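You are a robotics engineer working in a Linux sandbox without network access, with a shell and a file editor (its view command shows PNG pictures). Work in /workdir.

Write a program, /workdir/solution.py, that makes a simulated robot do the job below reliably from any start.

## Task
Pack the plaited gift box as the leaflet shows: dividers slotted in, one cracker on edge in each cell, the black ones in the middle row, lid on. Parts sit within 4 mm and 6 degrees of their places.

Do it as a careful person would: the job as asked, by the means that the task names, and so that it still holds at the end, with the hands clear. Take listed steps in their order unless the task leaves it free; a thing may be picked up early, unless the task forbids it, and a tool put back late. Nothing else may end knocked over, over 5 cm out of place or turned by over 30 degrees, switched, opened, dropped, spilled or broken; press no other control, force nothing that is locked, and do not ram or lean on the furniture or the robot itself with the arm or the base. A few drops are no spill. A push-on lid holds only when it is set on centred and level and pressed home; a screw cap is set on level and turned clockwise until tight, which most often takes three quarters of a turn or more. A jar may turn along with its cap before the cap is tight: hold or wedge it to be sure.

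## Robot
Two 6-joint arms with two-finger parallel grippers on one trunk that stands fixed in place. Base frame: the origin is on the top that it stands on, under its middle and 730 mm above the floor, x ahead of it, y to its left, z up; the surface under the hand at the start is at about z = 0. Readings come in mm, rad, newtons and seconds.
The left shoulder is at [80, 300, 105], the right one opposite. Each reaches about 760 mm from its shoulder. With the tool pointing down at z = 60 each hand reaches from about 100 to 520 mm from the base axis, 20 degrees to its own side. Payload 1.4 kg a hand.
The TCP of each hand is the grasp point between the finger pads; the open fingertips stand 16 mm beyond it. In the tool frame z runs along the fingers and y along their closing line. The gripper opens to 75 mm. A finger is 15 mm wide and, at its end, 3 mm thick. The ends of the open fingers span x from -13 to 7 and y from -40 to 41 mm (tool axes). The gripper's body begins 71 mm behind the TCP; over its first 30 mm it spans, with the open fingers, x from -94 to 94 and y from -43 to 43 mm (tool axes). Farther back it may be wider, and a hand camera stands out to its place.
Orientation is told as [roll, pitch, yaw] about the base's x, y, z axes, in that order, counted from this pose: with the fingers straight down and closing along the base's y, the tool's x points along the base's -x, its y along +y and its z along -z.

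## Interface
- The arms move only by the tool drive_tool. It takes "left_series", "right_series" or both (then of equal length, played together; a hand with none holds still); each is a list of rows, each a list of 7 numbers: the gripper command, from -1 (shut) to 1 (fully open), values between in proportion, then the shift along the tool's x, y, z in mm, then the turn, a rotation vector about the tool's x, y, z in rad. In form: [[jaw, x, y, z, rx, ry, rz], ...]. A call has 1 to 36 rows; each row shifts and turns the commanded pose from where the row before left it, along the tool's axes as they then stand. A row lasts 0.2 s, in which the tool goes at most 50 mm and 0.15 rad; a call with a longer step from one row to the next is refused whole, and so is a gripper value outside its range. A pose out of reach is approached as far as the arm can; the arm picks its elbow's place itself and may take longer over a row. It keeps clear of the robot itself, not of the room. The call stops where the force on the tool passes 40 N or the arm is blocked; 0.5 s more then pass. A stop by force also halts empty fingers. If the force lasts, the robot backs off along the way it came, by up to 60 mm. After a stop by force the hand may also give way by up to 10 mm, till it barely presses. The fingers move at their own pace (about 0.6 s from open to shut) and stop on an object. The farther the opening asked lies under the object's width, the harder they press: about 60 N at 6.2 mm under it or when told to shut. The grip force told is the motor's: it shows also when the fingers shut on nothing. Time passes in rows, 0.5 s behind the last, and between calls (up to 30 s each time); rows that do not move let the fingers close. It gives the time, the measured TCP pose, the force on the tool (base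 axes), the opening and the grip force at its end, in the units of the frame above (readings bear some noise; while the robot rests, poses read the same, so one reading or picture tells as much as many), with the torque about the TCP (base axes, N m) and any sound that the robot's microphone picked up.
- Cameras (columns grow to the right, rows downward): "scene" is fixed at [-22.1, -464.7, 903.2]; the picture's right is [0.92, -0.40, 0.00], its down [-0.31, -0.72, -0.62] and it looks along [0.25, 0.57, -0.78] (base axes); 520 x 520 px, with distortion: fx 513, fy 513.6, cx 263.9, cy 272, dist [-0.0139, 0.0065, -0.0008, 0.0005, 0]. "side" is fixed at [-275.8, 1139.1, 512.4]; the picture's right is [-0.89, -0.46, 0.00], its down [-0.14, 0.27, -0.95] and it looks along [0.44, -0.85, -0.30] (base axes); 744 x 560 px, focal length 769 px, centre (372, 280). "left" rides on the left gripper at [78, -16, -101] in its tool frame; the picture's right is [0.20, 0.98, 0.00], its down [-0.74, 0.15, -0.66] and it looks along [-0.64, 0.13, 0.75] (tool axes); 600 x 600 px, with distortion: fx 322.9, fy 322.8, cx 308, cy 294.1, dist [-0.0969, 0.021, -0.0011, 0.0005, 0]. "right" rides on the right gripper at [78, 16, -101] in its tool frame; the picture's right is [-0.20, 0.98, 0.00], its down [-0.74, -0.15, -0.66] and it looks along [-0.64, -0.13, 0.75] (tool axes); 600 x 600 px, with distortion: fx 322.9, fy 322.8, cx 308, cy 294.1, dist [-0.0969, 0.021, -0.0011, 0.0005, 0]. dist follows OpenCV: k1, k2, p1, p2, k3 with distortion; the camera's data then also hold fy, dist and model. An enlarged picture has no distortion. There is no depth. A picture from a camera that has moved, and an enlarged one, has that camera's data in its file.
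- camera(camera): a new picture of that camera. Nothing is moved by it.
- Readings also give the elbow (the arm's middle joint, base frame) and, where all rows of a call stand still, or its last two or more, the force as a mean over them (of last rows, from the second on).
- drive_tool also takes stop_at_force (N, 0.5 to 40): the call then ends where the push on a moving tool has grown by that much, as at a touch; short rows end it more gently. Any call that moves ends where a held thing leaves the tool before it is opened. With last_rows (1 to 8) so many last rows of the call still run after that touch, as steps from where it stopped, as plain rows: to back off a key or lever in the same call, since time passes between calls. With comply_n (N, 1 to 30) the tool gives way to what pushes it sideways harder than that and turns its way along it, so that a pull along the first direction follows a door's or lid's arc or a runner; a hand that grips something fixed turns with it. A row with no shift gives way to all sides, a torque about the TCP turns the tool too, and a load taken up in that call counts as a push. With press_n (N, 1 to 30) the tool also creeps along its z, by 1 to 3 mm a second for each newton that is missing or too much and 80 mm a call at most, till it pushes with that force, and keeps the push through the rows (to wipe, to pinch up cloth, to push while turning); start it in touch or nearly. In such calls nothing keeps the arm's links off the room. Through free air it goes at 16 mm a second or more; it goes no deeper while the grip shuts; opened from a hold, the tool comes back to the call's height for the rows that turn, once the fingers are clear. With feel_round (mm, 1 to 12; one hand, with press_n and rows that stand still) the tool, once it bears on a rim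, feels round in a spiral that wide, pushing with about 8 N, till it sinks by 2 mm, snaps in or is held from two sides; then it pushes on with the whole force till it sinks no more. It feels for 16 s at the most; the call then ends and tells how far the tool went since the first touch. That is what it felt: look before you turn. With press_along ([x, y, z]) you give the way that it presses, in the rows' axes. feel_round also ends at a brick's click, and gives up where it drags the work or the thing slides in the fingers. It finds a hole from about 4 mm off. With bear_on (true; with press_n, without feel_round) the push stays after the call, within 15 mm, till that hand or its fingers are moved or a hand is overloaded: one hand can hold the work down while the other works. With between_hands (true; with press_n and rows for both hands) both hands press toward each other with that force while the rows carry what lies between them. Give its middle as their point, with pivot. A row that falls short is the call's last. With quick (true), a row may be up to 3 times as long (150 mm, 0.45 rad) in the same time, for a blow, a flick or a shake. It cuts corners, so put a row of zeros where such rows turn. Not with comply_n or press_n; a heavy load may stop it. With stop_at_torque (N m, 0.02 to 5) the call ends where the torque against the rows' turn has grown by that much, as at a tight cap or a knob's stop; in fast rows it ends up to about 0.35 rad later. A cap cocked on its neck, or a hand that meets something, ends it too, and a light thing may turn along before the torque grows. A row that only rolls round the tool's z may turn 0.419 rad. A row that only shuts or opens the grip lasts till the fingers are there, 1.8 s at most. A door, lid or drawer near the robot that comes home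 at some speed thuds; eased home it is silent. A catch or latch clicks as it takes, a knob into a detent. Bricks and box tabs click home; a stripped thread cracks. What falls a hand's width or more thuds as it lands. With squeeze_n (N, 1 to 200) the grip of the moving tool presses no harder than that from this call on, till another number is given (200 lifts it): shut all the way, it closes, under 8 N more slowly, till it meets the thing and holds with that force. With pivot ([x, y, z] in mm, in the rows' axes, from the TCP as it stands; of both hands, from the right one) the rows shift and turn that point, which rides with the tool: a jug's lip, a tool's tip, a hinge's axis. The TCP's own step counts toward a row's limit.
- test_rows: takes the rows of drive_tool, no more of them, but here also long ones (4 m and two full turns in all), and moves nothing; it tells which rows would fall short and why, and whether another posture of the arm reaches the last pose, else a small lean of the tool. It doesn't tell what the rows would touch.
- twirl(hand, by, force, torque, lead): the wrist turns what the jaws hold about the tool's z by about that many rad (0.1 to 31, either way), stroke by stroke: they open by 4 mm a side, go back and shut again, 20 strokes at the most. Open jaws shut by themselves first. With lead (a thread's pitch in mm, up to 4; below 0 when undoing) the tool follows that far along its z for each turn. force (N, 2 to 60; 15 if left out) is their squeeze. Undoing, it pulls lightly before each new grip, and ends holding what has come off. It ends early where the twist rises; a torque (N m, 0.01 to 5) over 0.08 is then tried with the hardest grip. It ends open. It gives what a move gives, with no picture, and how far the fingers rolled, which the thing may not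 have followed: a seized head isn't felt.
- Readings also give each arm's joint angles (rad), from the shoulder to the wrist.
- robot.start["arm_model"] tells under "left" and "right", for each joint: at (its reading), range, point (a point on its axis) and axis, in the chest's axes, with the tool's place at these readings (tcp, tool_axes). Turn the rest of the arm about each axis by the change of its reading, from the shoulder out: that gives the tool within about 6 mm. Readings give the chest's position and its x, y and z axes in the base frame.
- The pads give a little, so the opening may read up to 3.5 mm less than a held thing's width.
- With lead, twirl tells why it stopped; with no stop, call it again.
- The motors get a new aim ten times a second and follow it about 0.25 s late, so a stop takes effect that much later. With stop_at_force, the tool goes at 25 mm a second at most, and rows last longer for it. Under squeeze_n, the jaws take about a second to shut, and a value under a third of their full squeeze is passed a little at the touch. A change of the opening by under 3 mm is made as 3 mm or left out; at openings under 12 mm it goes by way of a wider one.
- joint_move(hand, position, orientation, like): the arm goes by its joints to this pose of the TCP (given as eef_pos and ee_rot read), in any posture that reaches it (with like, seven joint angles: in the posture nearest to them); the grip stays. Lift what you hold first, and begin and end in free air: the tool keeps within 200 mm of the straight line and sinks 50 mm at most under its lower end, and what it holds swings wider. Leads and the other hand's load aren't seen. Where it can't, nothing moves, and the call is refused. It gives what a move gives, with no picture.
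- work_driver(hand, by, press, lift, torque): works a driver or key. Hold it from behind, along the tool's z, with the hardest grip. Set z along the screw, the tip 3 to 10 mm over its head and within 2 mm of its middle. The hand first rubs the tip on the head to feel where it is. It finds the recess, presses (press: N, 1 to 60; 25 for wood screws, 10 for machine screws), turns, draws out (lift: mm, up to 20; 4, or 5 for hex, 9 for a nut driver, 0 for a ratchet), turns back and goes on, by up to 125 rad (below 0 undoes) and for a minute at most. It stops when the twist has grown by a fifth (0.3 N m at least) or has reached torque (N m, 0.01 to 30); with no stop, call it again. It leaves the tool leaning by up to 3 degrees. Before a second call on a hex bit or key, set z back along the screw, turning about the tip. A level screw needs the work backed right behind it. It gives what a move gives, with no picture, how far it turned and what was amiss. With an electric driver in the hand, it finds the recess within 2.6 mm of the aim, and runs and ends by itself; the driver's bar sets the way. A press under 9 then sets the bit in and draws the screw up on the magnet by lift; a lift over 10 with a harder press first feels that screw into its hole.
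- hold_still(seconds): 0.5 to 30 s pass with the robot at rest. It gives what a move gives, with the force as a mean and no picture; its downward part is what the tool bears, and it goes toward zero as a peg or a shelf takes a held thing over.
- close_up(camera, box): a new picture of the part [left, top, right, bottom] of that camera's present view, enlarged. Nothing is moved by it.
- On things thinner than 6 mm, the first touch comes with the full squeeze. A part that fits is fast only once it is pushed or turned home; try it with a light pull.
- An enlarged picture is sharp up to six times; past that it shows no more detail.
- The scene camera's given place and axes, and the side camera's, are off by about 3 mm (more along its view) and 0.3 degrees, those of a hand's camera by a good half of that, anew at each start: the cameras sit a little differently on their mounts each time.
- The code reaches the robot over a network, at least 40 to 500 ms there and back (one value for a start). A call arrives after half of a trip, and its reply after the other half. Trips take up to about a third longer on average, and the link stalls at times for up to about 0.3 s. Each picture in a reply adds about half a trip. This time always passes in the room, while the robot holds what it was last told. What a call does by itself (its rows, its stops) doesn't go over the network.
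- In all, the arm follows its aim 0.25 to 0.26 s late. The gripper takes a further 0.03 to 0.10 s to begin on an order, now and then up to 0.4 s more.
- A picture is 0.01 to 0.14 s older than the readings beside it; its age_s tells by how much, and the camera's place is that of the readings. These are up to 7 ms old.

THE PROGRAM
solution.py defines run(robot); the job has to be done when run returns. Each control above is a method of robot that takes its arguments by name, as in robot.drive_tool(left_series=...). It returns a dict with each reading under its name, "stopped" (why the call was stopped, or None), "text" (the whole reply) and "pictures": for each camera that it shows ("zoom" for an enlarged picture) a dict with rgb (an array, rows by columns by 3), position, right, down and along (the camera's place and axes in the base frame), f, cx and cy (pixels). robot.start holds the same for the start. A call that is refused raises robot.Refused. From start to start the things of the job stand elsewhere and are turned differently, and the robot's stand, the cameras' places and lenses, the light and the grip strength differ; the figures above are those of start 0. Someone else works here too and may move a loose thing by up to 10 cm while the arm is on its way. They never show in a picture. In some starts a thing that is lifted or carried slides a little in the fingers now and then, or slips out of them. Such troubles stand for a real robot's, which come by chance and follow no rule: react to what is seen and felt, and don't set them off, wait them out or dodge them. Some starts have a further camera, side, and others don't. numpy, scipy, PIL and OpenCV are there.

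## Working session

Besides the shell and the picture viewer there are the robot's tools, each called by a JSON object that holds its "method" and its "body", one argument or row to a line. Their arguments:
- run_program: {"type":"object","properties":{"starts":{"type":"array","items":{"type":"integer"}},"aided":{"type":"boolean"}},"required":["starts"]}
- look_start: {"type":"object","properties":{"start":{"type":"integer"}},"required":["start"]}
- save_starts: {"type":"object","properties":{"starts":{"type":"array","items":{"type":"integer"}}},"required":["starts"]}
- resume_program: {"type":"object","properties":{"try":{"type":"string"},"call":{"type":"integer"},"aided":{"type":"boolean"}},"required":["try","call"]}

Start 0 reads:
clock: 0.0
left_eef_pos: [392.4, 296.4, 114.0]
left_ee_rot: [-0.005, 0.04, 0.0]
left_wrist_force: [1.0, -0.1, -0.4]
left_wrist_torque: [0.01, -0.01, 0.03]
left_opening: 75.0
left_grasp_force: 0.0
left_joint angles: [0.007, 0.447, 0.0, 1.328, 1.407, 1.566, 0.007]
left_elbow: [193.9, 298.7, 343.2]
right_eef_pos: [398.0, -296.2, 118.8]
right_ee_rot: [0.006, 0.033, 0.0]
right_wrist_force: [-0.1, 0.5, 0.1]
right_wrist_torque: [-0.04, -0.02, -0.01]
right_opening: 75.0
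right_grasp_force: 0.0
right_joint angles: [0.007, 0.464, 0.0, 1.281, 1.429, 1.564, 0.007]
right_elbow: [198.0, -299.0, 341.0]
chest position: [0.0, 0.1, 104.9]
chest axes: [[1.0, 0.0, 0.0], [0.0, 1.0, 0.0], [0.0, 0.0, 1.0]]
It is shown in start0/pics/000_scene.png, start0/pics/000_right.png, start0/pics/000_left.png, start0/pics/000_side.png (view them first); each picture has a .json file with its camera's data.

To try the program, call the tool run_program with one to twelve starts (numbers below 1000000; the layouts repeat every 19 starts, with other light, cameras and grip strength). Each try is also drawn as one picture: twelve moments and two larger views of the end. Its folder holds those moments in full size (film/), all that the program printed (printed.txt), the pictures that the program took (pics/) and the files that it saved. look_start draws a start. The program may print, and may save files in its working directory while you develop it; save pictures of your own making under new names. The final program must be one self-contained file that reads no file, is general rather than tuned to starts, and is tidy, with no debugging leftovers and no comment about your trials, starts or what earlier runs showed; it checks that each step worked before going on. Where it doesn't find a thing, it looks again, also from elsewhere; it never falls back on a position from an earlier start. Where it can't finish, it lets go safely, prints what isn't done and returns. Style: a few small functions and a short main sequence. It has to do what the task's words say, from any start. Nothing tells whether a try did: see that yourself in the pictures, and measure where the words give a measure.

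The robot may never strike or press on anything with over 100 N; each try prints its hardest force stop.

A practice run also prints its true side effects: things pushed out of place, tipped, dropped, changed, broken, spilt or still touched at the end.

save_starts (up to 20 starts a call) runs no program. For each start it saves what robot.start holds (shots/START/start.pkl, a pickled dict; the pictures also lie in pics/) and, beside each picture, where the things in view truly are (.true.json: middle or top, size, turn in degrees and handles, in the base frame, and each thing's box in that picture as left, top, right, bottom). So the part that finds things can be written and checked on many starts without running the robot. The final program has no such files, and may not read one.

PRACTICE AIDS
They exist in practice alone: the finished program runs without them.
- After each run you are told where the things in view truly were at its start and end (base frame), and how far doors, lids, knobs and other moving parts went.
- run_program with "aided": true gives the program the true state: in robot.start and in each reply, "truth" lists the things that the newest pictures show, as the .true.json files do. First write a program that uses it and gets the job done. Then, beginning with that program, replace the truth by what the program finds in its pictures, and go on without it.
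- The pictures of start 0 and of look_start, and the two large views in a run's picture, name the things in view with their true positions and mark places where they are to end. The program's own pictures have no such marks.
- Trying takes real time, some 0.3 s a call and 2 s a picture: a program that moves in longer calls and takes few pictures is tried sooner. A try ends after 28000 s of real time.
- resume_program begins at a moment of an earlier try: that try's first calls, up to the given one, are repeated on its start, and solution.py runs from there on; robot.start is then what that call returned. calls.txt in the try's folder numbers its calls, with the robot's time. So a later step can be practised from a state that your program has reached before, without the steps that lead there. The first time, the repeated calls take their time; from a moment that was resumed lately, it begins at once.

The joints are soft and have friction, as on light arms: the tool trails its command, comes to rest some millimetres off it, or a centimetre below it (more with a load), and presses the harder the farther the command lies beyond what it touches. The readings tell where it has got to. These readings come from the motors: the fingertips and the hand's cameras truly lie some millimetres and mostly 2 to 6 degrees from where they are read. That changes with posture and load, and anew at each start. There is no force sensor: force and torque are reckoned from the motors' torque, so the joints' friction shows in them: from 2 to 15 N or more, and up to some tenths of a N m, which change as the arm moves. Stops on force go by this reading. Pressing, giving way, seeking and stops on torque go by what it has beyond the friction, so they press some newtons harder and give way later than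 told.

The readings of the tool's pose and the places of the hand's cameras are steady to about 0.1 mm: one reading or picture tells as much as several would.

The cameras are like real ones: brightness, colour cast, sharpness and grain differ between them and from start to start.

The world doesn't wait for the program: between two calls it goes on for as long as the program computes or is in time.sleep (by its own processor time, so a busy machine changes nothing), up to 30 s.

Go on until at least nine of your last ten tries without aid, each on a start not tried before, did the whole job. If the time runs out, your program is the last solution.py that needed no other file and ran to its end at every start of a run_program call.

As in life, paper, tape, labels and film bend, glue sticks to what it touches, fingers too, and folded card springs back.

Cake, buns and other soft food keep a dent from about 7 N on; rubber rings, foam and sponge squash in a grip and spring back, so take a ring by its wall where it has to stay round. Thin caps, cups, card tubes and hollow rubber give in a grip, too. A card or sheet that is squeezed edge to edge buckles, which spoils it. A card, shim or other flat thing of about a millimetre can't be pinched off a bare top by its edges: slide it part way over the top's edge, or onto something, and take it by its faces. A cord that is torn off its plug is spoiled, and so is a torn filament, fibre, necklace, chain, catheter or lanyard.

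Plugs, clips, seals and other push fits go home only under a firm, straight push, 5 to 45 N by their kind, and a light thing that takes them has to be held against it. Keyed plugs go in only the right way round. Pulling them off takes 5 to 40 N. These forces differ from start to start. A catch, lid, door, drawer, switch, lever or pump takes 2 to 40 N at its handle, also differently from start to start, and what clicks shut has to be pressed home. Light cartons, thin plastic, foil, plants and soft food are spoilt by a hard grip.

```bash
cd /workdir; ls -laR . | head -60; for f in start0/pics/*.json; do echo $f; cat $f; echo; done; nproc; free -g; python3 -c "import cv2, numpy, scipy; print(cv2.__version__, numpy.__version__, scipy.__version__)"
```

```text
.:
total 16
drwxr-xr-x  4 agent agent 4096 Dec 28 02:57 .
drwxr-xr-x 22 root  root  4096 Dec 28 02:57 ..
drwxr-xr-x  2 agent agent 4096 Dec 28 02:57 pics
drwxr-xr-x  3 agent agent 4096 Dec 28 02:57 start0

./pics:
total 8
drwxr-xr-x 2 agent agent 4096 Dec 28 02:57 .
drwxr-xr-x 4 agent agent 4096 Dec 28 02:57 ..

./start0:
total 12
drwxr-xr-x 3 agent agent 4096 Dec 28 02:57 .
drwxr-xr-x 4 agent agent 4096 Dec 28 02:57 ..
drwxr-xr-x 2 agent agent 4096 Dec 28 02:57 pics

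./start0/pics:
total 2000
drwxr-xr-x 2 agent agent   4096 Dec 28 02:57 .
drwxr-xr-x 3 agent agent   4096 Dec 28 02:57 ..
-rw-r--r-- 1 agent agent    273 Jan  1  1970 000_left.json
-rw-r--r-- 1 agent agent 495881 Jan  1  1970 000_left.png
-rw-r--r-- 1 agent agent    275 Jan  1  1970 000_right.json
-rw-r--r-- 1 agent agent 438347 Jan  1  1970 000_right.png
-rw-r--r-- 1 agent agent    275 Jan  1  1970 000_scene.json
-rw-r--r-- 1 agent agent 410505 Jan  1  1970 000_scene.png
-rw-r--r-- 1 agent agent    198 Jan  1  1970 000_side.json
-rw-r--r-- 1 agent agent 665186 Jan  1  1970 000_side.png
start0/pics/000_left.json
{"position": [317.2, 280.9, 218.4], "right": [-0.2016, 0.9795, 0.0045], "down": [0.7645, 0.1546, 0.6258], "along": [0.6123, 0.1297, -0.7799], "f": 322.9, "cx": 308.0, "cy": 294.1, "fy": 322.8, "dist": [-0.0969, 0.021, -0.0011, 0.0005, 0], "model": "radial", "age_s": 0.101}
start0/pics/000_right.json
{"position": [325.0, -281.6, 222.5], "right": [0.2042, 0.9789, 0.0011], "down": [0.7597, -0.1592, 0.6305], "along": [0.6174, -0.1279, -0.7762], "f": 322.9, "cx": 308.0, "cy": 294.1, "fy": 322.8, "dist": [-0.0969, 0.021, -0.0011, 0.0005, 0], "model": "radial", "age_s": 0.106}
start0/pics/000_scene.json
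{"position": [-22.1, -464.7, 903.2], "right": [0.9166, -0.3998, 0.0], "down": [-0.3124, -0.7161, -0.6242], "along": [0.2496, 0.5722, -0.7812], "f": 513.0, "cx": 263.9, "cy": 272.0, "fy": 513.6, "dist": [-0.0139, 0.0065, -0.0008, 0.0005, 0], "model": "radial", "age_s": 0.098}
start0/pics/000_side.json
{"position": [-275.8, 1139.1, 512.4], "right": [-0.8887, -0.4585, 0.0], "down": [-0.1387, 0.2688, -0.9532], "along": [0.4371, -0.8471, -0.3024], "f": 769.3, "cx": 372.0, "cy": 280.0, "age_s": 0.108}
2
               total        used        free      shared  buff/cache   available
Mem:               3           0           3           0           0           3
Swap:              0           0           0
4.12.0 2.3.5 1.16.1
```

View /workdir/start0/pics/000_scene.png

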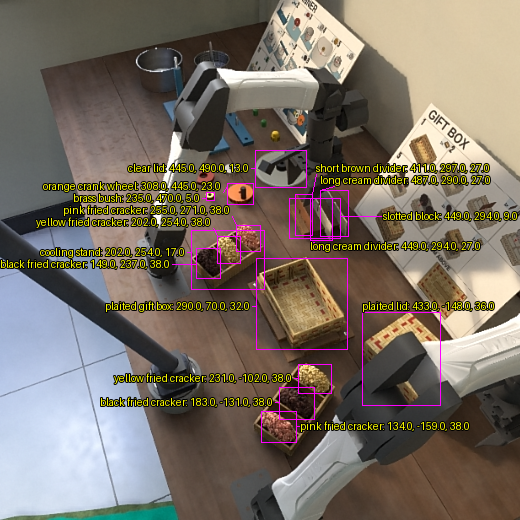

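View /workdir/start0/pics/000_right.png

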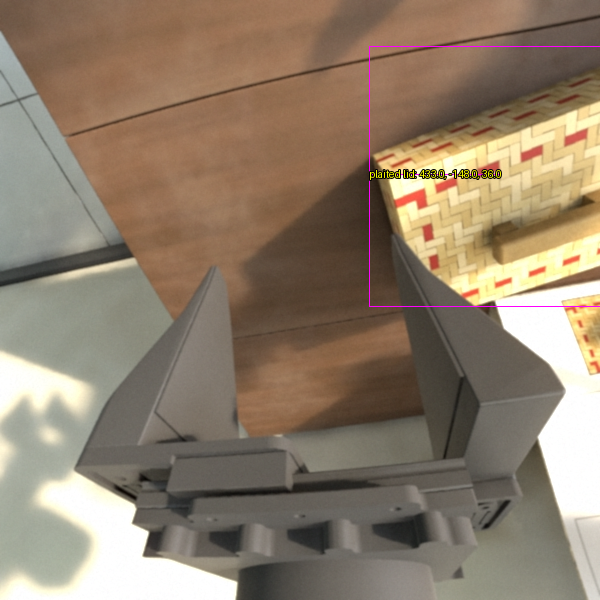

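View /workdir/start0/pics/000_left.png

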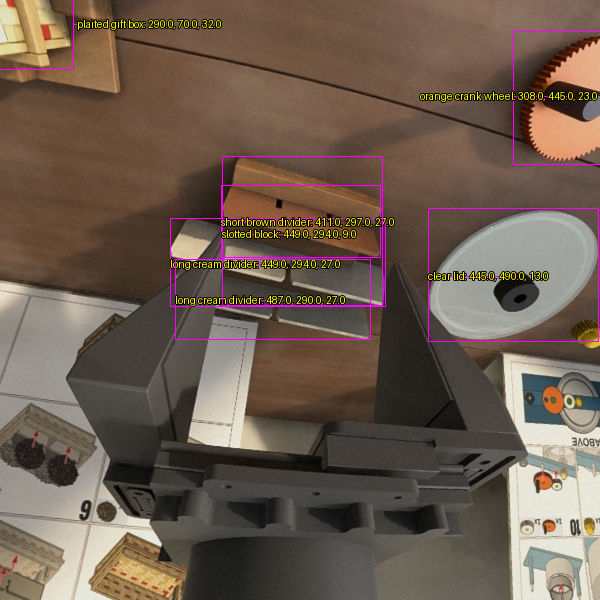

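View /workdir/start0/pics/000_side.png

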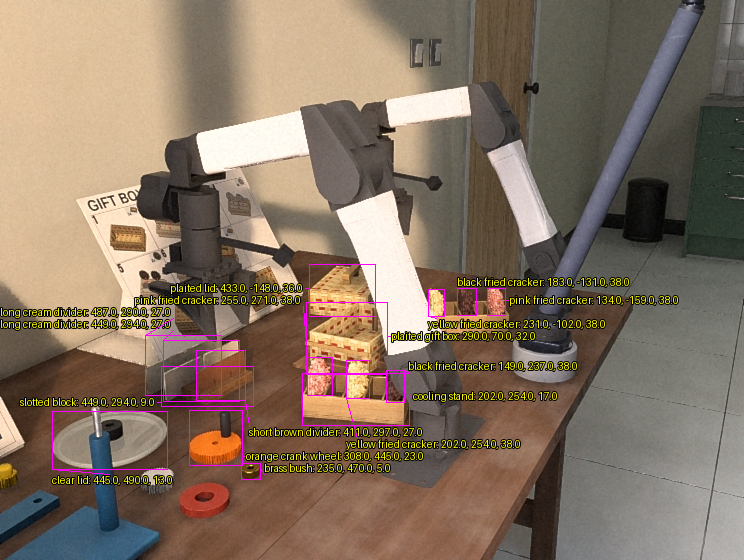

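{"method": "save_starts", "body": {
  "starts": [0,1,2,3,4,5,6,7,8,9,10,11,12,13,14,15,16,17,18]
}}

```text
shots/0: start.pkl, pics/000_scene.true.json, pics/000_right.true.json, pics/000_left.true.json, pics/000_side.true.json
shots/1: start.pkl, pics/000_scene.true.json, pics/000_right.true.json, pics/000_left.true.json, pics/000_side.true.json
shots/2: start.pkl, pics/000_scene.true.json, pics/000_right.true.json, pics/000_left.true.json, pics/000_side.true.json
shots/3: start.pkl, pics/000_scene.true.json, pics/000_right.true.json, pics/000_left.true.json, pics/000_side.true.json
shots/4: start.pkl, pics/000_scene.true.json, pics/000_right.true.json, pics/000_left.true.json, pics/000_side.true.json
shots/5: start.pkl, pics/000_scene.true.json, pics/000_right.true.json, pics/000_left.true.json, pics/000_side.true.json
shots/6: start.pkl, pics/000_scene.true.json, pics/000_right.true.json, pics/000_left.true.json, pics/000_side.true.json
shots/7: start.pkl, pics/000_scene.true.json, pics/000_right.true.json, pics/000_left.true.json, pics/000_side.true.json
shots/8: start.pkl, pics/000_scene.true.json, pics/000_right.true.json, pics/000_left.true.json, pics/000_side.true.json
shots/9: start.pkl, pics/000_scene.true.json, pics/000_right.true.json, pics/000_left.true.json, pics/000_side.true.json
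shots/10: start.pkl, pics/000_scene.true.json, pics/000_right.true.json, pics/000_left.true.json, pics/000_side.true.json
shots/11: start.pkl, pics/000_scene.true.json, pics/000_right.true.json, pics/000_left.true.json, pics/000_side.true.json
shots/12: start.pkl, pics/000_scene.true.json, pics/000_right.true.json, pics/000_left.true.json, pics/000_side.true.json
shots/13: start.pkl, pics/000_scene.true.json, pics/000_right.true.json, pics/000_left.true.json, pics/000_side.true.json
shots/14: start.pkl, pics/000_scene.true.json, pics/000_right.true.json, pics/000_left.true.json, pics/000_side.true.json
shots/15: start.pkl, pics/000_scene.true.json, pics/000_right.true.json, pics/000_left.true.json, pics/000_side.true.json
shots/16: start.pkl, pics/000_scene.true.json, pics/000_right.true.json, pics/000_left.true.json, pics/000_side.true.json
shots/17: start.pkl, pics/000_scene.true.json, pics/000_right.true.json, pics/000_left.true.json, pics/000_side.true.json
shots/18: start.pkl, pics/000_scene.true.json, pics/000_right.true.json, pics/000_left.true.json, pics/000_side.true.json
```

```bash
cd /workdir; ls shots/0 shots/0/pics; for c in scene right left side; do cat shots/0/pics/000_$c.true.json; echo; done; python3 -c "
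import pickle
s=pickle.load(open('shots/0/start.pkl','rb'))
for k,v in s.items():
    if k=='pictures':
        for c,p in v.items(): print(c,{a:(b if a!='rgb' else b.shape) for a,b in p.items()})
    else: print(k,':',v)
"
```

```text
shots/0:
pics
start.pkl

shots/0/pics:
000_left.json
000_left.png
000_left.true.json
000_right.json
000_right.png
000_right.true.json
000_scene.json
000_scene.png
000_scene.true.json
000_side.json
000_side.png
000_side.true.json
{"time_s": 0.0, "things": [{"name": "plaited lid", "centre": [433.0, -148.0, 36.0], "size": [174.0, 118.0, 71.0], "yaw": -78.0, "tilt": 0, "foot_top_z": [0.0, 71.0], "box": [362, 312, 440, 405]}, {"name": "long cream divider", "centre": [449.0, 294.0, 27.0], "size": [156.0, 3.0, 44.0], "yaw": -95.0, "tilt": 0, "foot_top_z": [5.0, 49.0], "box": [310, 198, 332, 240]}, {"name": "long cream divider", "centre": [487.0, 290.0, 27.0], "size": [156.0, 3.0, 44.0], "yaw": -95.0, "tilt": 0, "foot_top_z": [5.0, 49.0], "box": [320, 190, 348, 236]}, {"name": "short brown divider", "centre": [411.0, 297.0, 27.0], "size": [100.0, 3.0, 44.0], "yaw": -95.0, "tilt": 0, "foot_top_z": [5.0, 49.0], "box": [295, 194, 312, 235]}, {"name": "black fried cracker", "centre": [149.0, 237.0, 38.0], "size": [67.0, 67.0, 23.0], "yaw": -73.0, "tilt": 90, "foot_top_z": [5.0, 72.0], "box": [196, 248, 220, 278]}, {"name": "yellow fried cracker", "centre": [202.0, 254.0, 38.0], "size": [67.0, 67.0, 23.0], "yaw": -73.0, "tilt": 90, "foot_top_z": [5.0, 72.0], "box": [217, 236, 240, 263]}, {"name": "pink fried cracker", "centre": [255.0, 271.0, 38.0], "size": [67.0, 67.0, 23.0], "yaw": -73.0, "tilt": 90, "foot_top_z": [5.0, 72.0], "box": [236, 225, 260, 251]}, {"name": "pink fried cracker", "centre": [134.0, -159.0, 38.0], "size": [67.0, 67.0, 23.0], "yaw":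 -60.0, "tilt": 90, "foot_top_z": [5.0, 72.0], "box": [261, 411, 296, 442]}, {"name": "black fried cracker", "centre": [183.0, -131.0, 38.0], "size": [67.0, 67.0, 23.0], "yaw": -60.0, "tilt": 90, "foot_top_z": [5.0, 72.0], "box": [279, 387, 314, 419]}, {"name": "yellow fried cracker", "centre": [231.0, -102.0, 38.0], "size": [67.0, 67.0, 23.0], "yaw": -60.0, "tilt": 90, "foot_top_z": [5.0, 72.0], "box": [298, 364, 331, 393]}, {"name": "slotted block", "centre": [449.0, 294.0, 9.0], "size": [100.0, 110.0, 17.0], "yaw": -95.0, "tilt": 0, "foot_top_z": [0.0, 17.0], "box": [289, 198, 340, 238]}, {"name": "orange crank wheel", "centre": [308.0, 445.0, 23.0], "size": [62.0, 62.0, 46.0], "yaw": -90.0, "tilt": 0, "foot_top_z": [0.0, 46.0], "box": [227, 183, 253, 204]}, {"name": "cooling stand", "centre": [202.0, 254.0, 17.0], "size": [80.0, 144.0, 34.0], "yaw": -73.0, "tilt": 0, "foot_top_z": [0.0, 34.0], "box": [191, 230, 264, 289]}, {"name": "clear lid", "centre": [445.0, 490.0, 13.0], "size": [144.0, 144.0, 26.0], "yaw": -90.0, "tilt": 0, "foot_top_z": [0.0, 26.0], "box": [255, 150, 306, 187]}, {"name": "brass bush", "centre": [235.0, 470.0, 5.0], "size": [22.0, 22.0, 10.0], "yaw": -90.0, "tilt": 0, "foot_top_z": [0.0, 10.0], "box": [206, 192, 214, 200]}, {"name": "plaited gift box", "centre": [290.0, 70.0, 32.0], "size": [176.0, 120.0, 52.0], "yaw": -90.0, "tilt": 0, "foot_top_z": [6.0, 58.0], "box": [256, 258, 347, 349]}]}
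{"time_s": 0.0, "things": [{"name": "plaited lid", "centre": [433.0, -148.0, 36.0], "size": [174.0, 118.0, 71.0], "yaw": -78.0, "tilt": 0, "foot_top_z": [0.0, 71.0], "box": [369, 46, 628, 306]}, {"name": "long cream divider", "centre": [449.0, 294.0, 27.0], "size": [156.0, 3.0, 44.0], "yaw": -95.0, "tilt": 0, "foot_top_z": [5.0, 49.0]}, {"name": "long cream divider", "centre": [487.0, 290.0, 27.0], "size": [156.0, 3.0, 44.0], "yaw": -95.0, "tilt": 0, "foot_top_z": [5.0, 49.0]}, {"name": "short brown divider", "centre": [411.0, 297.0, 27.0], "size": [100.0, 3.0, 44.0], "yaw": -95.0, "tilt": 0, "foot_top_z": [5.0, 49.0]}, {"name": "black fried cracker", "centre": [149.0, 237.0, 38.0], "size": [67.0, 67.0, 23.0], "yaw": -73.0, "tilt": 90, "foot_top_z": [5.0, 72.0]}, {"name": "yellow fried cracker", "centre": [202.0, 254.0, 38.0], "size": [67.0, 67.0, 23.0], "yaw": -73.0, "tilt": 90, "foot_top_z": [5.0, 72.0]}, {"name": "pink fried cracker", "centre": [255.0, 271.0, 38.0], "size": [67.0, 67.0, 23.0], "yaw": -73.0, "tilt": 90, "foot_top_z": [5.0, 72.0]}, {"name": "pink fried cracker", "centre": [134.0, -159.0, 38.0], "size": [67.0, 67.0, 23.0], "yaw": -60.0, "tilt": 90, "foot_top_z": [5.0, 72.0]}, {"name": "black fried cracker", "centre": [183.0, -131.0, 38.0], "size": [67.0, 67.0, 23.0], "yaw": -60.0, "tilt": 90, "foot_top_z": [5.0, 72.0]}, {"name": "yellow fried cracker", "centre": [231.0, -102.0, 38.0], "size": [67.0, 67.0, 23.0], "yaw": -60.0, "tilt": 90, "foot_top_z": [5.0, 72.0]}, {"name": "slotted block", "centre": [449.0, 294.0, 9.0], "size": [100.0, 110.0, 17.0], "yaw": -95.0, "tilt": 0, "foot_top_z": [0.0, 17.0]}, {"name": "orange crank wheel", "centre": [308.0, 445.0, 23.0], "size": [62.0, 62.0, 46.0], "yaw": -90.0, "tilt": 0, "foot_top_z": [0.0, 46.0]}, {"name": "cooling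 stand", "centre": [202.0, 254.0, 17.0], "size": [80.0, 144.0, 34.0], "yaw": -73.0, "tilt": 0, "foot_top_z": [0.0, 34.0]}, {"name": "clear lid", "centre": [445.0, 490.0, 13.0], "size": [144.0, 144.0, 26.0], "yaw": -90.0, "tilt": 0, "foot_top_z": [0.0, 26.0]}, {"name": "brass bush", "centre": [235.0, 470.0, 5.0], "size": [22.0, 22.0, 10.0], "yaw": -90.0, "tilt": 0, "foot_top_z": [0.0, 10.0]}, {"name": "plaited gift box", "centre": [290.0, 70.0, 32.0], "size": [176.0, 120.0, 52.0], "yaw": -90.0, "tilt": 0, "foot_top_z": [6.0, 58.0]}]}
{"time_s": 0.0, "things": [{"name": "plaited lid", "centre": [433.0, -148.0, 36.0], "size": [174.0, 118.0, 71.0], "yaw": -78.0, "tilt": 0, "foot_top_z": [0.0, 71.0]}, {"name": "long cream divider", "centre": [449.0, 294.0, 27.0], "size": [156.0, 3.0, 44.0], "yaw": -95.0, "tilt": 0, "foot_top_z": [5.0, 49.0], "box": [170, 218, 385, 306]}, {"name": "long cream divider", "centre": [487.0, 290.0, 27.0], "size": [156.0, 3.0, 44.0], "yaw": -95.0, "tilt": 0, "foot_top_z": [5.0, 49.0], "box": [175, 259, 370, 339]}, {"name": "short brown divider", "centre": [411.0, 297.0, 27.0], "size": [100.0, 3.0, 44.0], "yaw": -95.0, "tilt": 0, "foot_top_z": [5.0, 49.0], "box": [221, 185, 380, 257]}, {"name": "black fried cracker", "centre": [149.0, 237.0, 38.0], "size": [67.0, 67.0, 23.0], "yaw": -73.0, "tilt": 90, "foot_top_z": [5.0, 72.0]}, {"name": "yellow fried cracker", "centre": [202.0, 254.0, 38.0], "size": [67.0, 67.0, 23.0], "yaw": -73.0, "tilt": 90, "foot_top_z": [5.0, 72.0]}, {"name": "pink fried cracker", "centre": [255.0, 271.0, 38.0], "size": [67.0, 67.0, 23.0], "yaw": -73.0, "tilt": 90, "foot_top_z": [5.0, 72.0]}, {"name": "pink fried cracker", "centre": [134.0, -159.0, 38.0], "size": [67.0, 67.0, 23.0], "yaw": -60.0, "tilt": 90, "foot_top_z": [5.0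, 72.0]}, {"name": "black fried cracker", "centre": [183.0, -131.0, 38.0], "size": [67.0, 67.0, 23.0], "yaw": -60.0, "tilt": 90, "foot_top_z": [5.0, 72.0]}, {"name": "yellow fried cracker", "centre": [231.0, -102.0, 38.0], "size": [67.0, 67.0, 23.0], "yaw": -60.0, "tilt": 90, "foot_top_z": [5.0, 72.0]}, {"name": "slotted block", "centre": [449.0, 294.0, 9.0], "size": [100.0, 110.0, 17.0], "yaw": -95.0, "tilt": 0, "foot_top_z": [0.0, 17.0], "box": [222, 156, 382, 305]}, {"name": "orange crank wheel", "centre": [308.0, 445.0, 23.0], "size": [62.0, 62.0, 46.0], "yaw": -90.0, "tilt": 0, "foot_top_z": [0.0, 46.0], "box": [513, 31, 625, 164]}, {"name": "cooling stand", "centre": [202.0, 254.0, 17.0], "size": [80.0, 144.0, 34.0], "yaw": -73.0, "tilt": 0, "foot_top_z": [0.0, 34.0]}, {"name": "clear lid", "centre": [445.0, 490.0, 13.0], "size": [144.0, 144.0, 26.0], "yaw": -90.0, "tilt": 0, "foot_top_z": [0.0, 26.0], "box": [428, 208, 598, 341]}, {"name": "brass bush", "centre": [235.0, 470.0, 5.0], "size": [22.0, 22.0, 10.0], "yaw": -90.0, "tilt": 0, "foot_top_z": [0.0, 10.0]}, {"name": "plaited gift box", "centre": [290.0, 70.0, 32.0], "size": [176.0, 120.0, 52.0], "yaw": -90.0, "tilt": 0, "foot_top_z": [6.0, 58.0], "box": [-4, -18, 73, 69]}]}
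{"time_s": 0.0, "things": [{"name": "plaited lid", "centre": [433.0, -148.0, 36.0], "size": [174.0, 118.0, 71.0], "yaw": -78.0, "tilt": 0, "foot_top_z": [0.0, 71.0], "box": [309, 264, 375, 316]}, {"name": "long cream divider", "centre": [449.0, 294.0, 27.0], "size": [156.0, 3.0, 44.0], "yaw": -95.0, "tilt": 0, "foot_top_z": [5.0, 49.0], "box": [163, 340, 239, 401]}, {"name": "long cream divider", "centre": [487.0, 290.0, 27.0], "size": [156.0, 3.0, 44.0], "yaw": -95.0, "tilt": 0, "foot_top_z": [5.0, 49.0], "box": [145, 335, 221, 395]}, {"name": "short brown divider", "centre": [411.0, 297.0, 27.0], "size": [100.0, 3.0, 44.0], "yaw": -95.0, "tilt": 0, "foot_top_z": [5.0, 49.0], "box": [196, 350, 245, 400]}, {"name": "black fried cracker", "centre": [149.0, 237.0, 38.0], "size": [67.0, 67.0, 23.0], "yaw": -73.0, "tilt": 90, "foot_top_z": [5.0, 72.0], "box": [386, 370, 404, 402]}, {"name": "yellow fried cracker", "centre": [202.0, 254.0, 38.0], "size": [67.0, 67.0, 23.0], "yaw": -73.0, "tilt": 90, "foot_top_z": [5.0, 72.0], "box": [346, 360, 369, 398]}, {"name": "pink fried cracker", "centre": [255.0, 271.0, 38.0], "size": [67.0, 67.0, 23.0], "yaw": -73.0, "tilt": 90, "foot_top_z": [5.0, 72.0], "box": [307, 357, 332, 395]}, {"name": "pink fried cracker", "centre": [134.0, -159.0, 38.0], "size": [67.0, 67.0, 23.0], "yaw": -60.0, "tilt": 90, "foot_top_z": [5.0, 72.0], "box": [487, 288, 505, 315]}, {"name": "black fried cracker", "centre": [183.0, -131.0, 38.0], "size": [67.0, 67.0, 23.0], "yaw": -60.0, "tilt": 90, "foot_top_z": [5.0, 72.0], "box": [457, 288, 476, 315]}, {"name": "yellow fried cracker", "centre": [231.0, -102.0, 38.0], "size": [67.0, 67.0, 23.0], "yaw": -60.0, "tilt": 90, "foot_top_z": [5.0, 72.0], "box": [428, 289, 444, 316]}, {"name": "slotted block", "centre":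 [449.0, 294.0, 9.0], "size": [100.0, 110.0, 17.0], "yaw": -95.0, "tilt": 0, "foot_top_z": [0.0, 17.0], "box": [161, 366, 253, 406]}, {"name": "orange crank wheel", "centre": [308.0, 445.0, 23.0], "size": [62.0, 62.0, 46.0], "yaw": -90.0, "tilt": 0, "foot_top_z": [0.0, 46.0], "box": [189, 410, 242, 465]}, {"name": "cooling stand", "centre": [202.0, 254.0, 17.0], "size": [80.0, 144.0, 34.0], "yaw": -73.0, "tilt": 0, "foot_top_z": [0.0, 34.0], "box": [302, 373, 409, 425]}, {"name": "clear lid", "centre": [445.0, 490.0, 13.0], "size": [144.0, 144.0, 26.0], "yaw": -90.0, "tilt": 0, "foot_top_z": [0.0, 26.0], "box": [52, 411, 167, 469]}, {"name": "brass bush", "centre": [235.0, 470.0, 5.0], "size": [22.0, 22.0, 10.0], "yaw": -90.0, "tilt": 0, "foot_top_z": [0.0, 10.0], "box": [241, 463, 260, 479]}, {"name": "plaited gift box", "centre": [290.0, 70.0, 32.0], "size": [176.0, 120.0, 52.0], "yaw": -90.0, "tilt": 0, "foot_top_z": [6.0, 58.0], "box": [306, 302, 387, 374]}]}
stopped : None
text : clock: 0.0
left_eef_pos: [392.4, 296.4, 114.0]
left_ee_rot: [-0.005, 0.04, 0.0]
left_wrist_force: [1.0, -0.1, -0.4]
left_wrist_torque: [0.01, -0.01, 0.03]
left_opening: 75.0
left_grasp_force: 0.0
left_joint angles: [0.007, 0.447, 0.0, 1.328, 1.407, 1.566, 0.007]
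left_elbow: [193.9, 298.7, 343.2]
right_eef_pos: [398.0, -296.2, 118.8]
right_ee_rot: [0.006, 0.033, 0.0]
right_wrist_force: [-0.1, 0.5, 0.1]
right_wrist_torque: [-0.04, -0.02, -0.01]
right_opening: 75.0
right_grasp_force: 0.0
right_joint angles: [0.007, 0.464, 0.0, 1.281, 1.429, 1.564, 0.007]
right_elbow: [198.0, -299.0, 341.0]
chest position: [0.0, 0.1, 104.9]
chest axes: [[1.0, 0.0, 0.0], [0.0, 1.0, 0.0], [0.0, 0.0, 1.0]]
clock : 0.0
left_eef_pos : [392.4, 296.4, 114.0]
left_ee_rot : [-0.005, 0.04, 0.0]
left_wrist_force : [1.0, -0.1, -0.4]
left_wrist_torque : [0.01, -0.01, 0.03]
left_opening : 75.0
left_grasp_force : 0.0
left_joint angles : [0.007, 0.447, 0.0, 1.328, 1.407, 1.566, 0.007]
left_elbow : [193.9, 298.7, 343.2]
right_eef_pos : [398.0, -296.2, 118.8]
right_ee_rot : [0.006, 0.033, 0.0]
right_wrist_force : [-0.1, 0.5, 0.1]
right_wrist_torque : [-0.04, -0.02, -0.01]
right_opening : 75.0
right_grasp_force : 0.0
right_joint angles : [0.007, 0.464, 0.0, 1.281, 1.429, 1.564, 0.007]
right_elbow : [198.0, -299.0, 341.0]
chest position : [0.0, 0.1, 104.9]
chest axes : [[1.0, 0.0, 0.0], [0.0, 1.0, 0.0], [0.0, 0.0, 1.0]]
scene {'position': array([ -22.1, -464.7,  903.2]), 'right': array([ 0.9166, -0.3998,  0.    ]), 'down': array([-0.3124, -0.7161, -0.6242]), 'along': array([ 0.2496,  0.5722, -0.7812]), 'f': 513.0, 'cx': 263.9, 'cy': 272.0, 'fy': 513.6, 'dist': array([-0.0139,  0.0065, -0.0008,  0.0005,  0.    ]), 'model': 'radial', 'age_s': 0.098, 'rgb': (520, 520, 3)}
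right {'position': array([ 325. , -281.6,  222.5]), 'right': array([0.2042, 0.9789, 0.0011]), 'down': array([ 0.7597, -0.1592,  0.6305]), 'along': array([ 0.6174, -0.1279, -0.7762]), 'f': 322.9, 'cx': 308.0, 'cy': 294.1, 'fy': 322.8, 'dist': array([-0.0969,  0.021 , -0.0011,  0.0005,  0.    ]), 'model': 'radial', 'age_s': 0.106, 'rgb': (600, 600, 3)}
left {'position': array([317.2, 280.9, 218.4]), 'right': array([-0.2016,  0.9795,  0.0045]), 'down': array([0.7645, 0.1546, 0.6258]), 'along': array([ 0.6123,  0.1297, -0.7799]), 'f': 322.9, 'cx': 308.0, 'cy': 294.1, 'fy': 322.8, 'dist': array([-0.0969,  0.021 , -0.0011,  0.0005,  0.    ]), 'model': 'radial', 'age_s': 0.101, 'rgb': (600, 600, 3)}
side {'position': array([-275.8, 1139.1,  512.4]), 'right': array([-0.8887, -0.4585,  0.    ]), 'down': array([-0.1387,  0.2688, -0.9532]), 'along': array([ 0.4371, -0.8471, -0.3024]), 'f': 769.3, 'cx': 372.0, 'cy': 280.0, 'age_s': 0.108, 'rgb': (560, 744, 3)}
arm_model : {'left': {'at': [0.00698, 0.44611, 0.0, 1.32889, 1.40604, 1.56486, 0.00646], 'range': [[-2.58309, 3.01942], [-1.53589, 2.05949], [0.0, 0.0], [0.03491, 3.05433], [-1.53589, 1.53589], [0.03491, 3.10669], [-2.05949, 2.05949]], 'point': [[60.0, 300.0, -40.9], [80.0, 299.8, 0.0], [80.0, 299.8, 0.0], [193.9, 299.0, 238.2], [446.0, 297.3, 247.3], [482.5, 297.1, 171.8], [441.7, 297.1, 138.1]], 'axis': [[0.0, 0.0, -1.0], [0.007, 1.0, 0.0], [0.0, 0.0, 0.0], [0.007, 1.0, 0.0], [0.007, 1.0, 0.0], [0.9992, -0.007, -0.0393], [0.0394, 0.0057, 0.9992]], 'slides': [False, False, False, False, False, False, False], 'tcp': [392.6, 296.4, 8.9], 'tool_axes': [[-0.9992, 0.0005, 0.0394], [0.0003, 1.0, -0.0057], [-0.0394, -0.0057, -0.9992]]}, 'right': {'at': [0.00733, 0.46391, 0.0, 1.28142, 1.42855, 1.56451, 0.00716], 'range': [[-2.58309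, 3.01942], [-1.53589, 2.05949], [0.0, 0.0], [0.03491, 3.05433], [-1.53589, 1.53589], [0.03491, 3.10669], [-2.05949, 2.05949]], 'point': [[60.0, -300.0, -40.9], [80.0, -299.8, 0.0], [80.0, -299.8, 0.0], [198.1, -299.0, 236.1], [449.8, -297.1, 252.7], [486.9, -296.9, 177.4], [446.3, -297.0, 143.4]], 'axis': [[0.0, 0.0, 1.0], [-0.0073, 1.0, 0.0], [0.0, 0.0, 0.0], [-0.0073, 1.0, 0.0], [-0.0073, 1.0, 0.0], [-0.9995, -0.0073, 0.0324], [-0.0324, 0.0061, -0.9995]], 'slides': [False, False, False, False, False, False, False], 'tcp': [398.1, -296.2, 13.9], 'tool_axes': [[-0.9995, -0.0002, 0.0324], [0.0, 1.0, 0.0061], [-0.0324, 0.0061, -0.9995]]}}
```

```bash
cd /workdir; python3 -c "
import pickle,numpy as np,cv2
ims=[]
for i in range(19):
    s=pickle.load(open(f'shots/{i}/start.pkl','rb'))
    im=s['pictures']['scene']['rgb'].copy()
    print(i,im.shape,list(s['pictures']),s['pictures']['scene']['position'],s['pictures']['scene']['f'])
    im=cv2.resize(im,(520,520))
    cv2.putText(im,str(i),(10,30),0,1,(255,0,0),2)
    ims.append(im)
while len(ims)<24: ims.append(np.zeros_like(ims[0]))
for k in range(4):
    m=np.vstack([np.hstack(ims[k*6+r*3:k*6+r*3+3]) for r in range(2)])
    cv2.imwrite(f'pics/m{k}.png',m[:,:,::-1])
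"
```

```text
0 (520, 520, 3) ['scene', 'right', 'left', 'side'] [ -22.1 -464.7  903.2] 513.0
1 (520, 520, 3) ['scene', 'right', 'left', 'side'] [  82.2 -876.1  989.8] 709.4
2 (520, 520, 3) ['scene', 'right', 'left', 'side'] [-203.2  467.4  727. ] 709.4
3 (520, 520, 3) ['scene', 'right', 'left', 'side'] [-206.8  533.   797.9] 599.2
4 (520, 520, 3) ['scene', 'right', 'left', 'side'] [ -529.5 -1041.8  1209.6] 709.4
5 (520, 520, 3) ['scene', 'right', 'left', 'side'] [-257.5 -652.4  734.7] 440.8
6 (520, 520, 3) ['scene', 'right', 'left', 'side'] [-314.   800.3 1002.3] 709.4
7 (520, 520, 3) ['scene', 'right', 'left', 'side'] [-159.4 -617.9  799.1] 528.5
8 (520, 520, 3) ['scene', 'right', 'left', 'side'] [-217.8  440.7  688.3] 606.8
9 (520, 520, 3) ['scene', 'right', 'left', 'side'] [-404.9 1078.  1274.8] 709.4
10 (520, 520, 3) ['scene', 'right', 'left', 'side'] [-96.5 413.6 928.3] 597.7
11 (520, 520, 3) ['scene', 'right', 'left', 'side'] [-176.2  538.8  767.4] 565.9
12 (520, 520, 3) ['scene', 'right', 'left', 'side'] [-228.  -612.6  674.6] 469.9
13 (520, 520, 3) ['scene', 'right', 'left', 'side'] [-180.9  522.6  620.6] 559.1
14 (520, 520, 3) ['scene', 'right', 'left', 'side'] [-214.1 -617.9 1164.8] 680.2
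15 (520, 520, 3) ['scene', 'right', 'left', 'side'] [-103.7  490.3 1254.8] 709.4
16 (520, 520, 3) ['scene', 'right', 'left', 'side'] [-220.3 -872.3 1518.7] 709.4
17 (520, 520, 3) ['scene', 'right', 'left', 'side'] [ -64.5 -446.1  893.4] 545.6
18 (520, 520, 3) ['scene', 'right', 'left', 'side'] [  411.7 -1012.4  1464.3] 709.4
```

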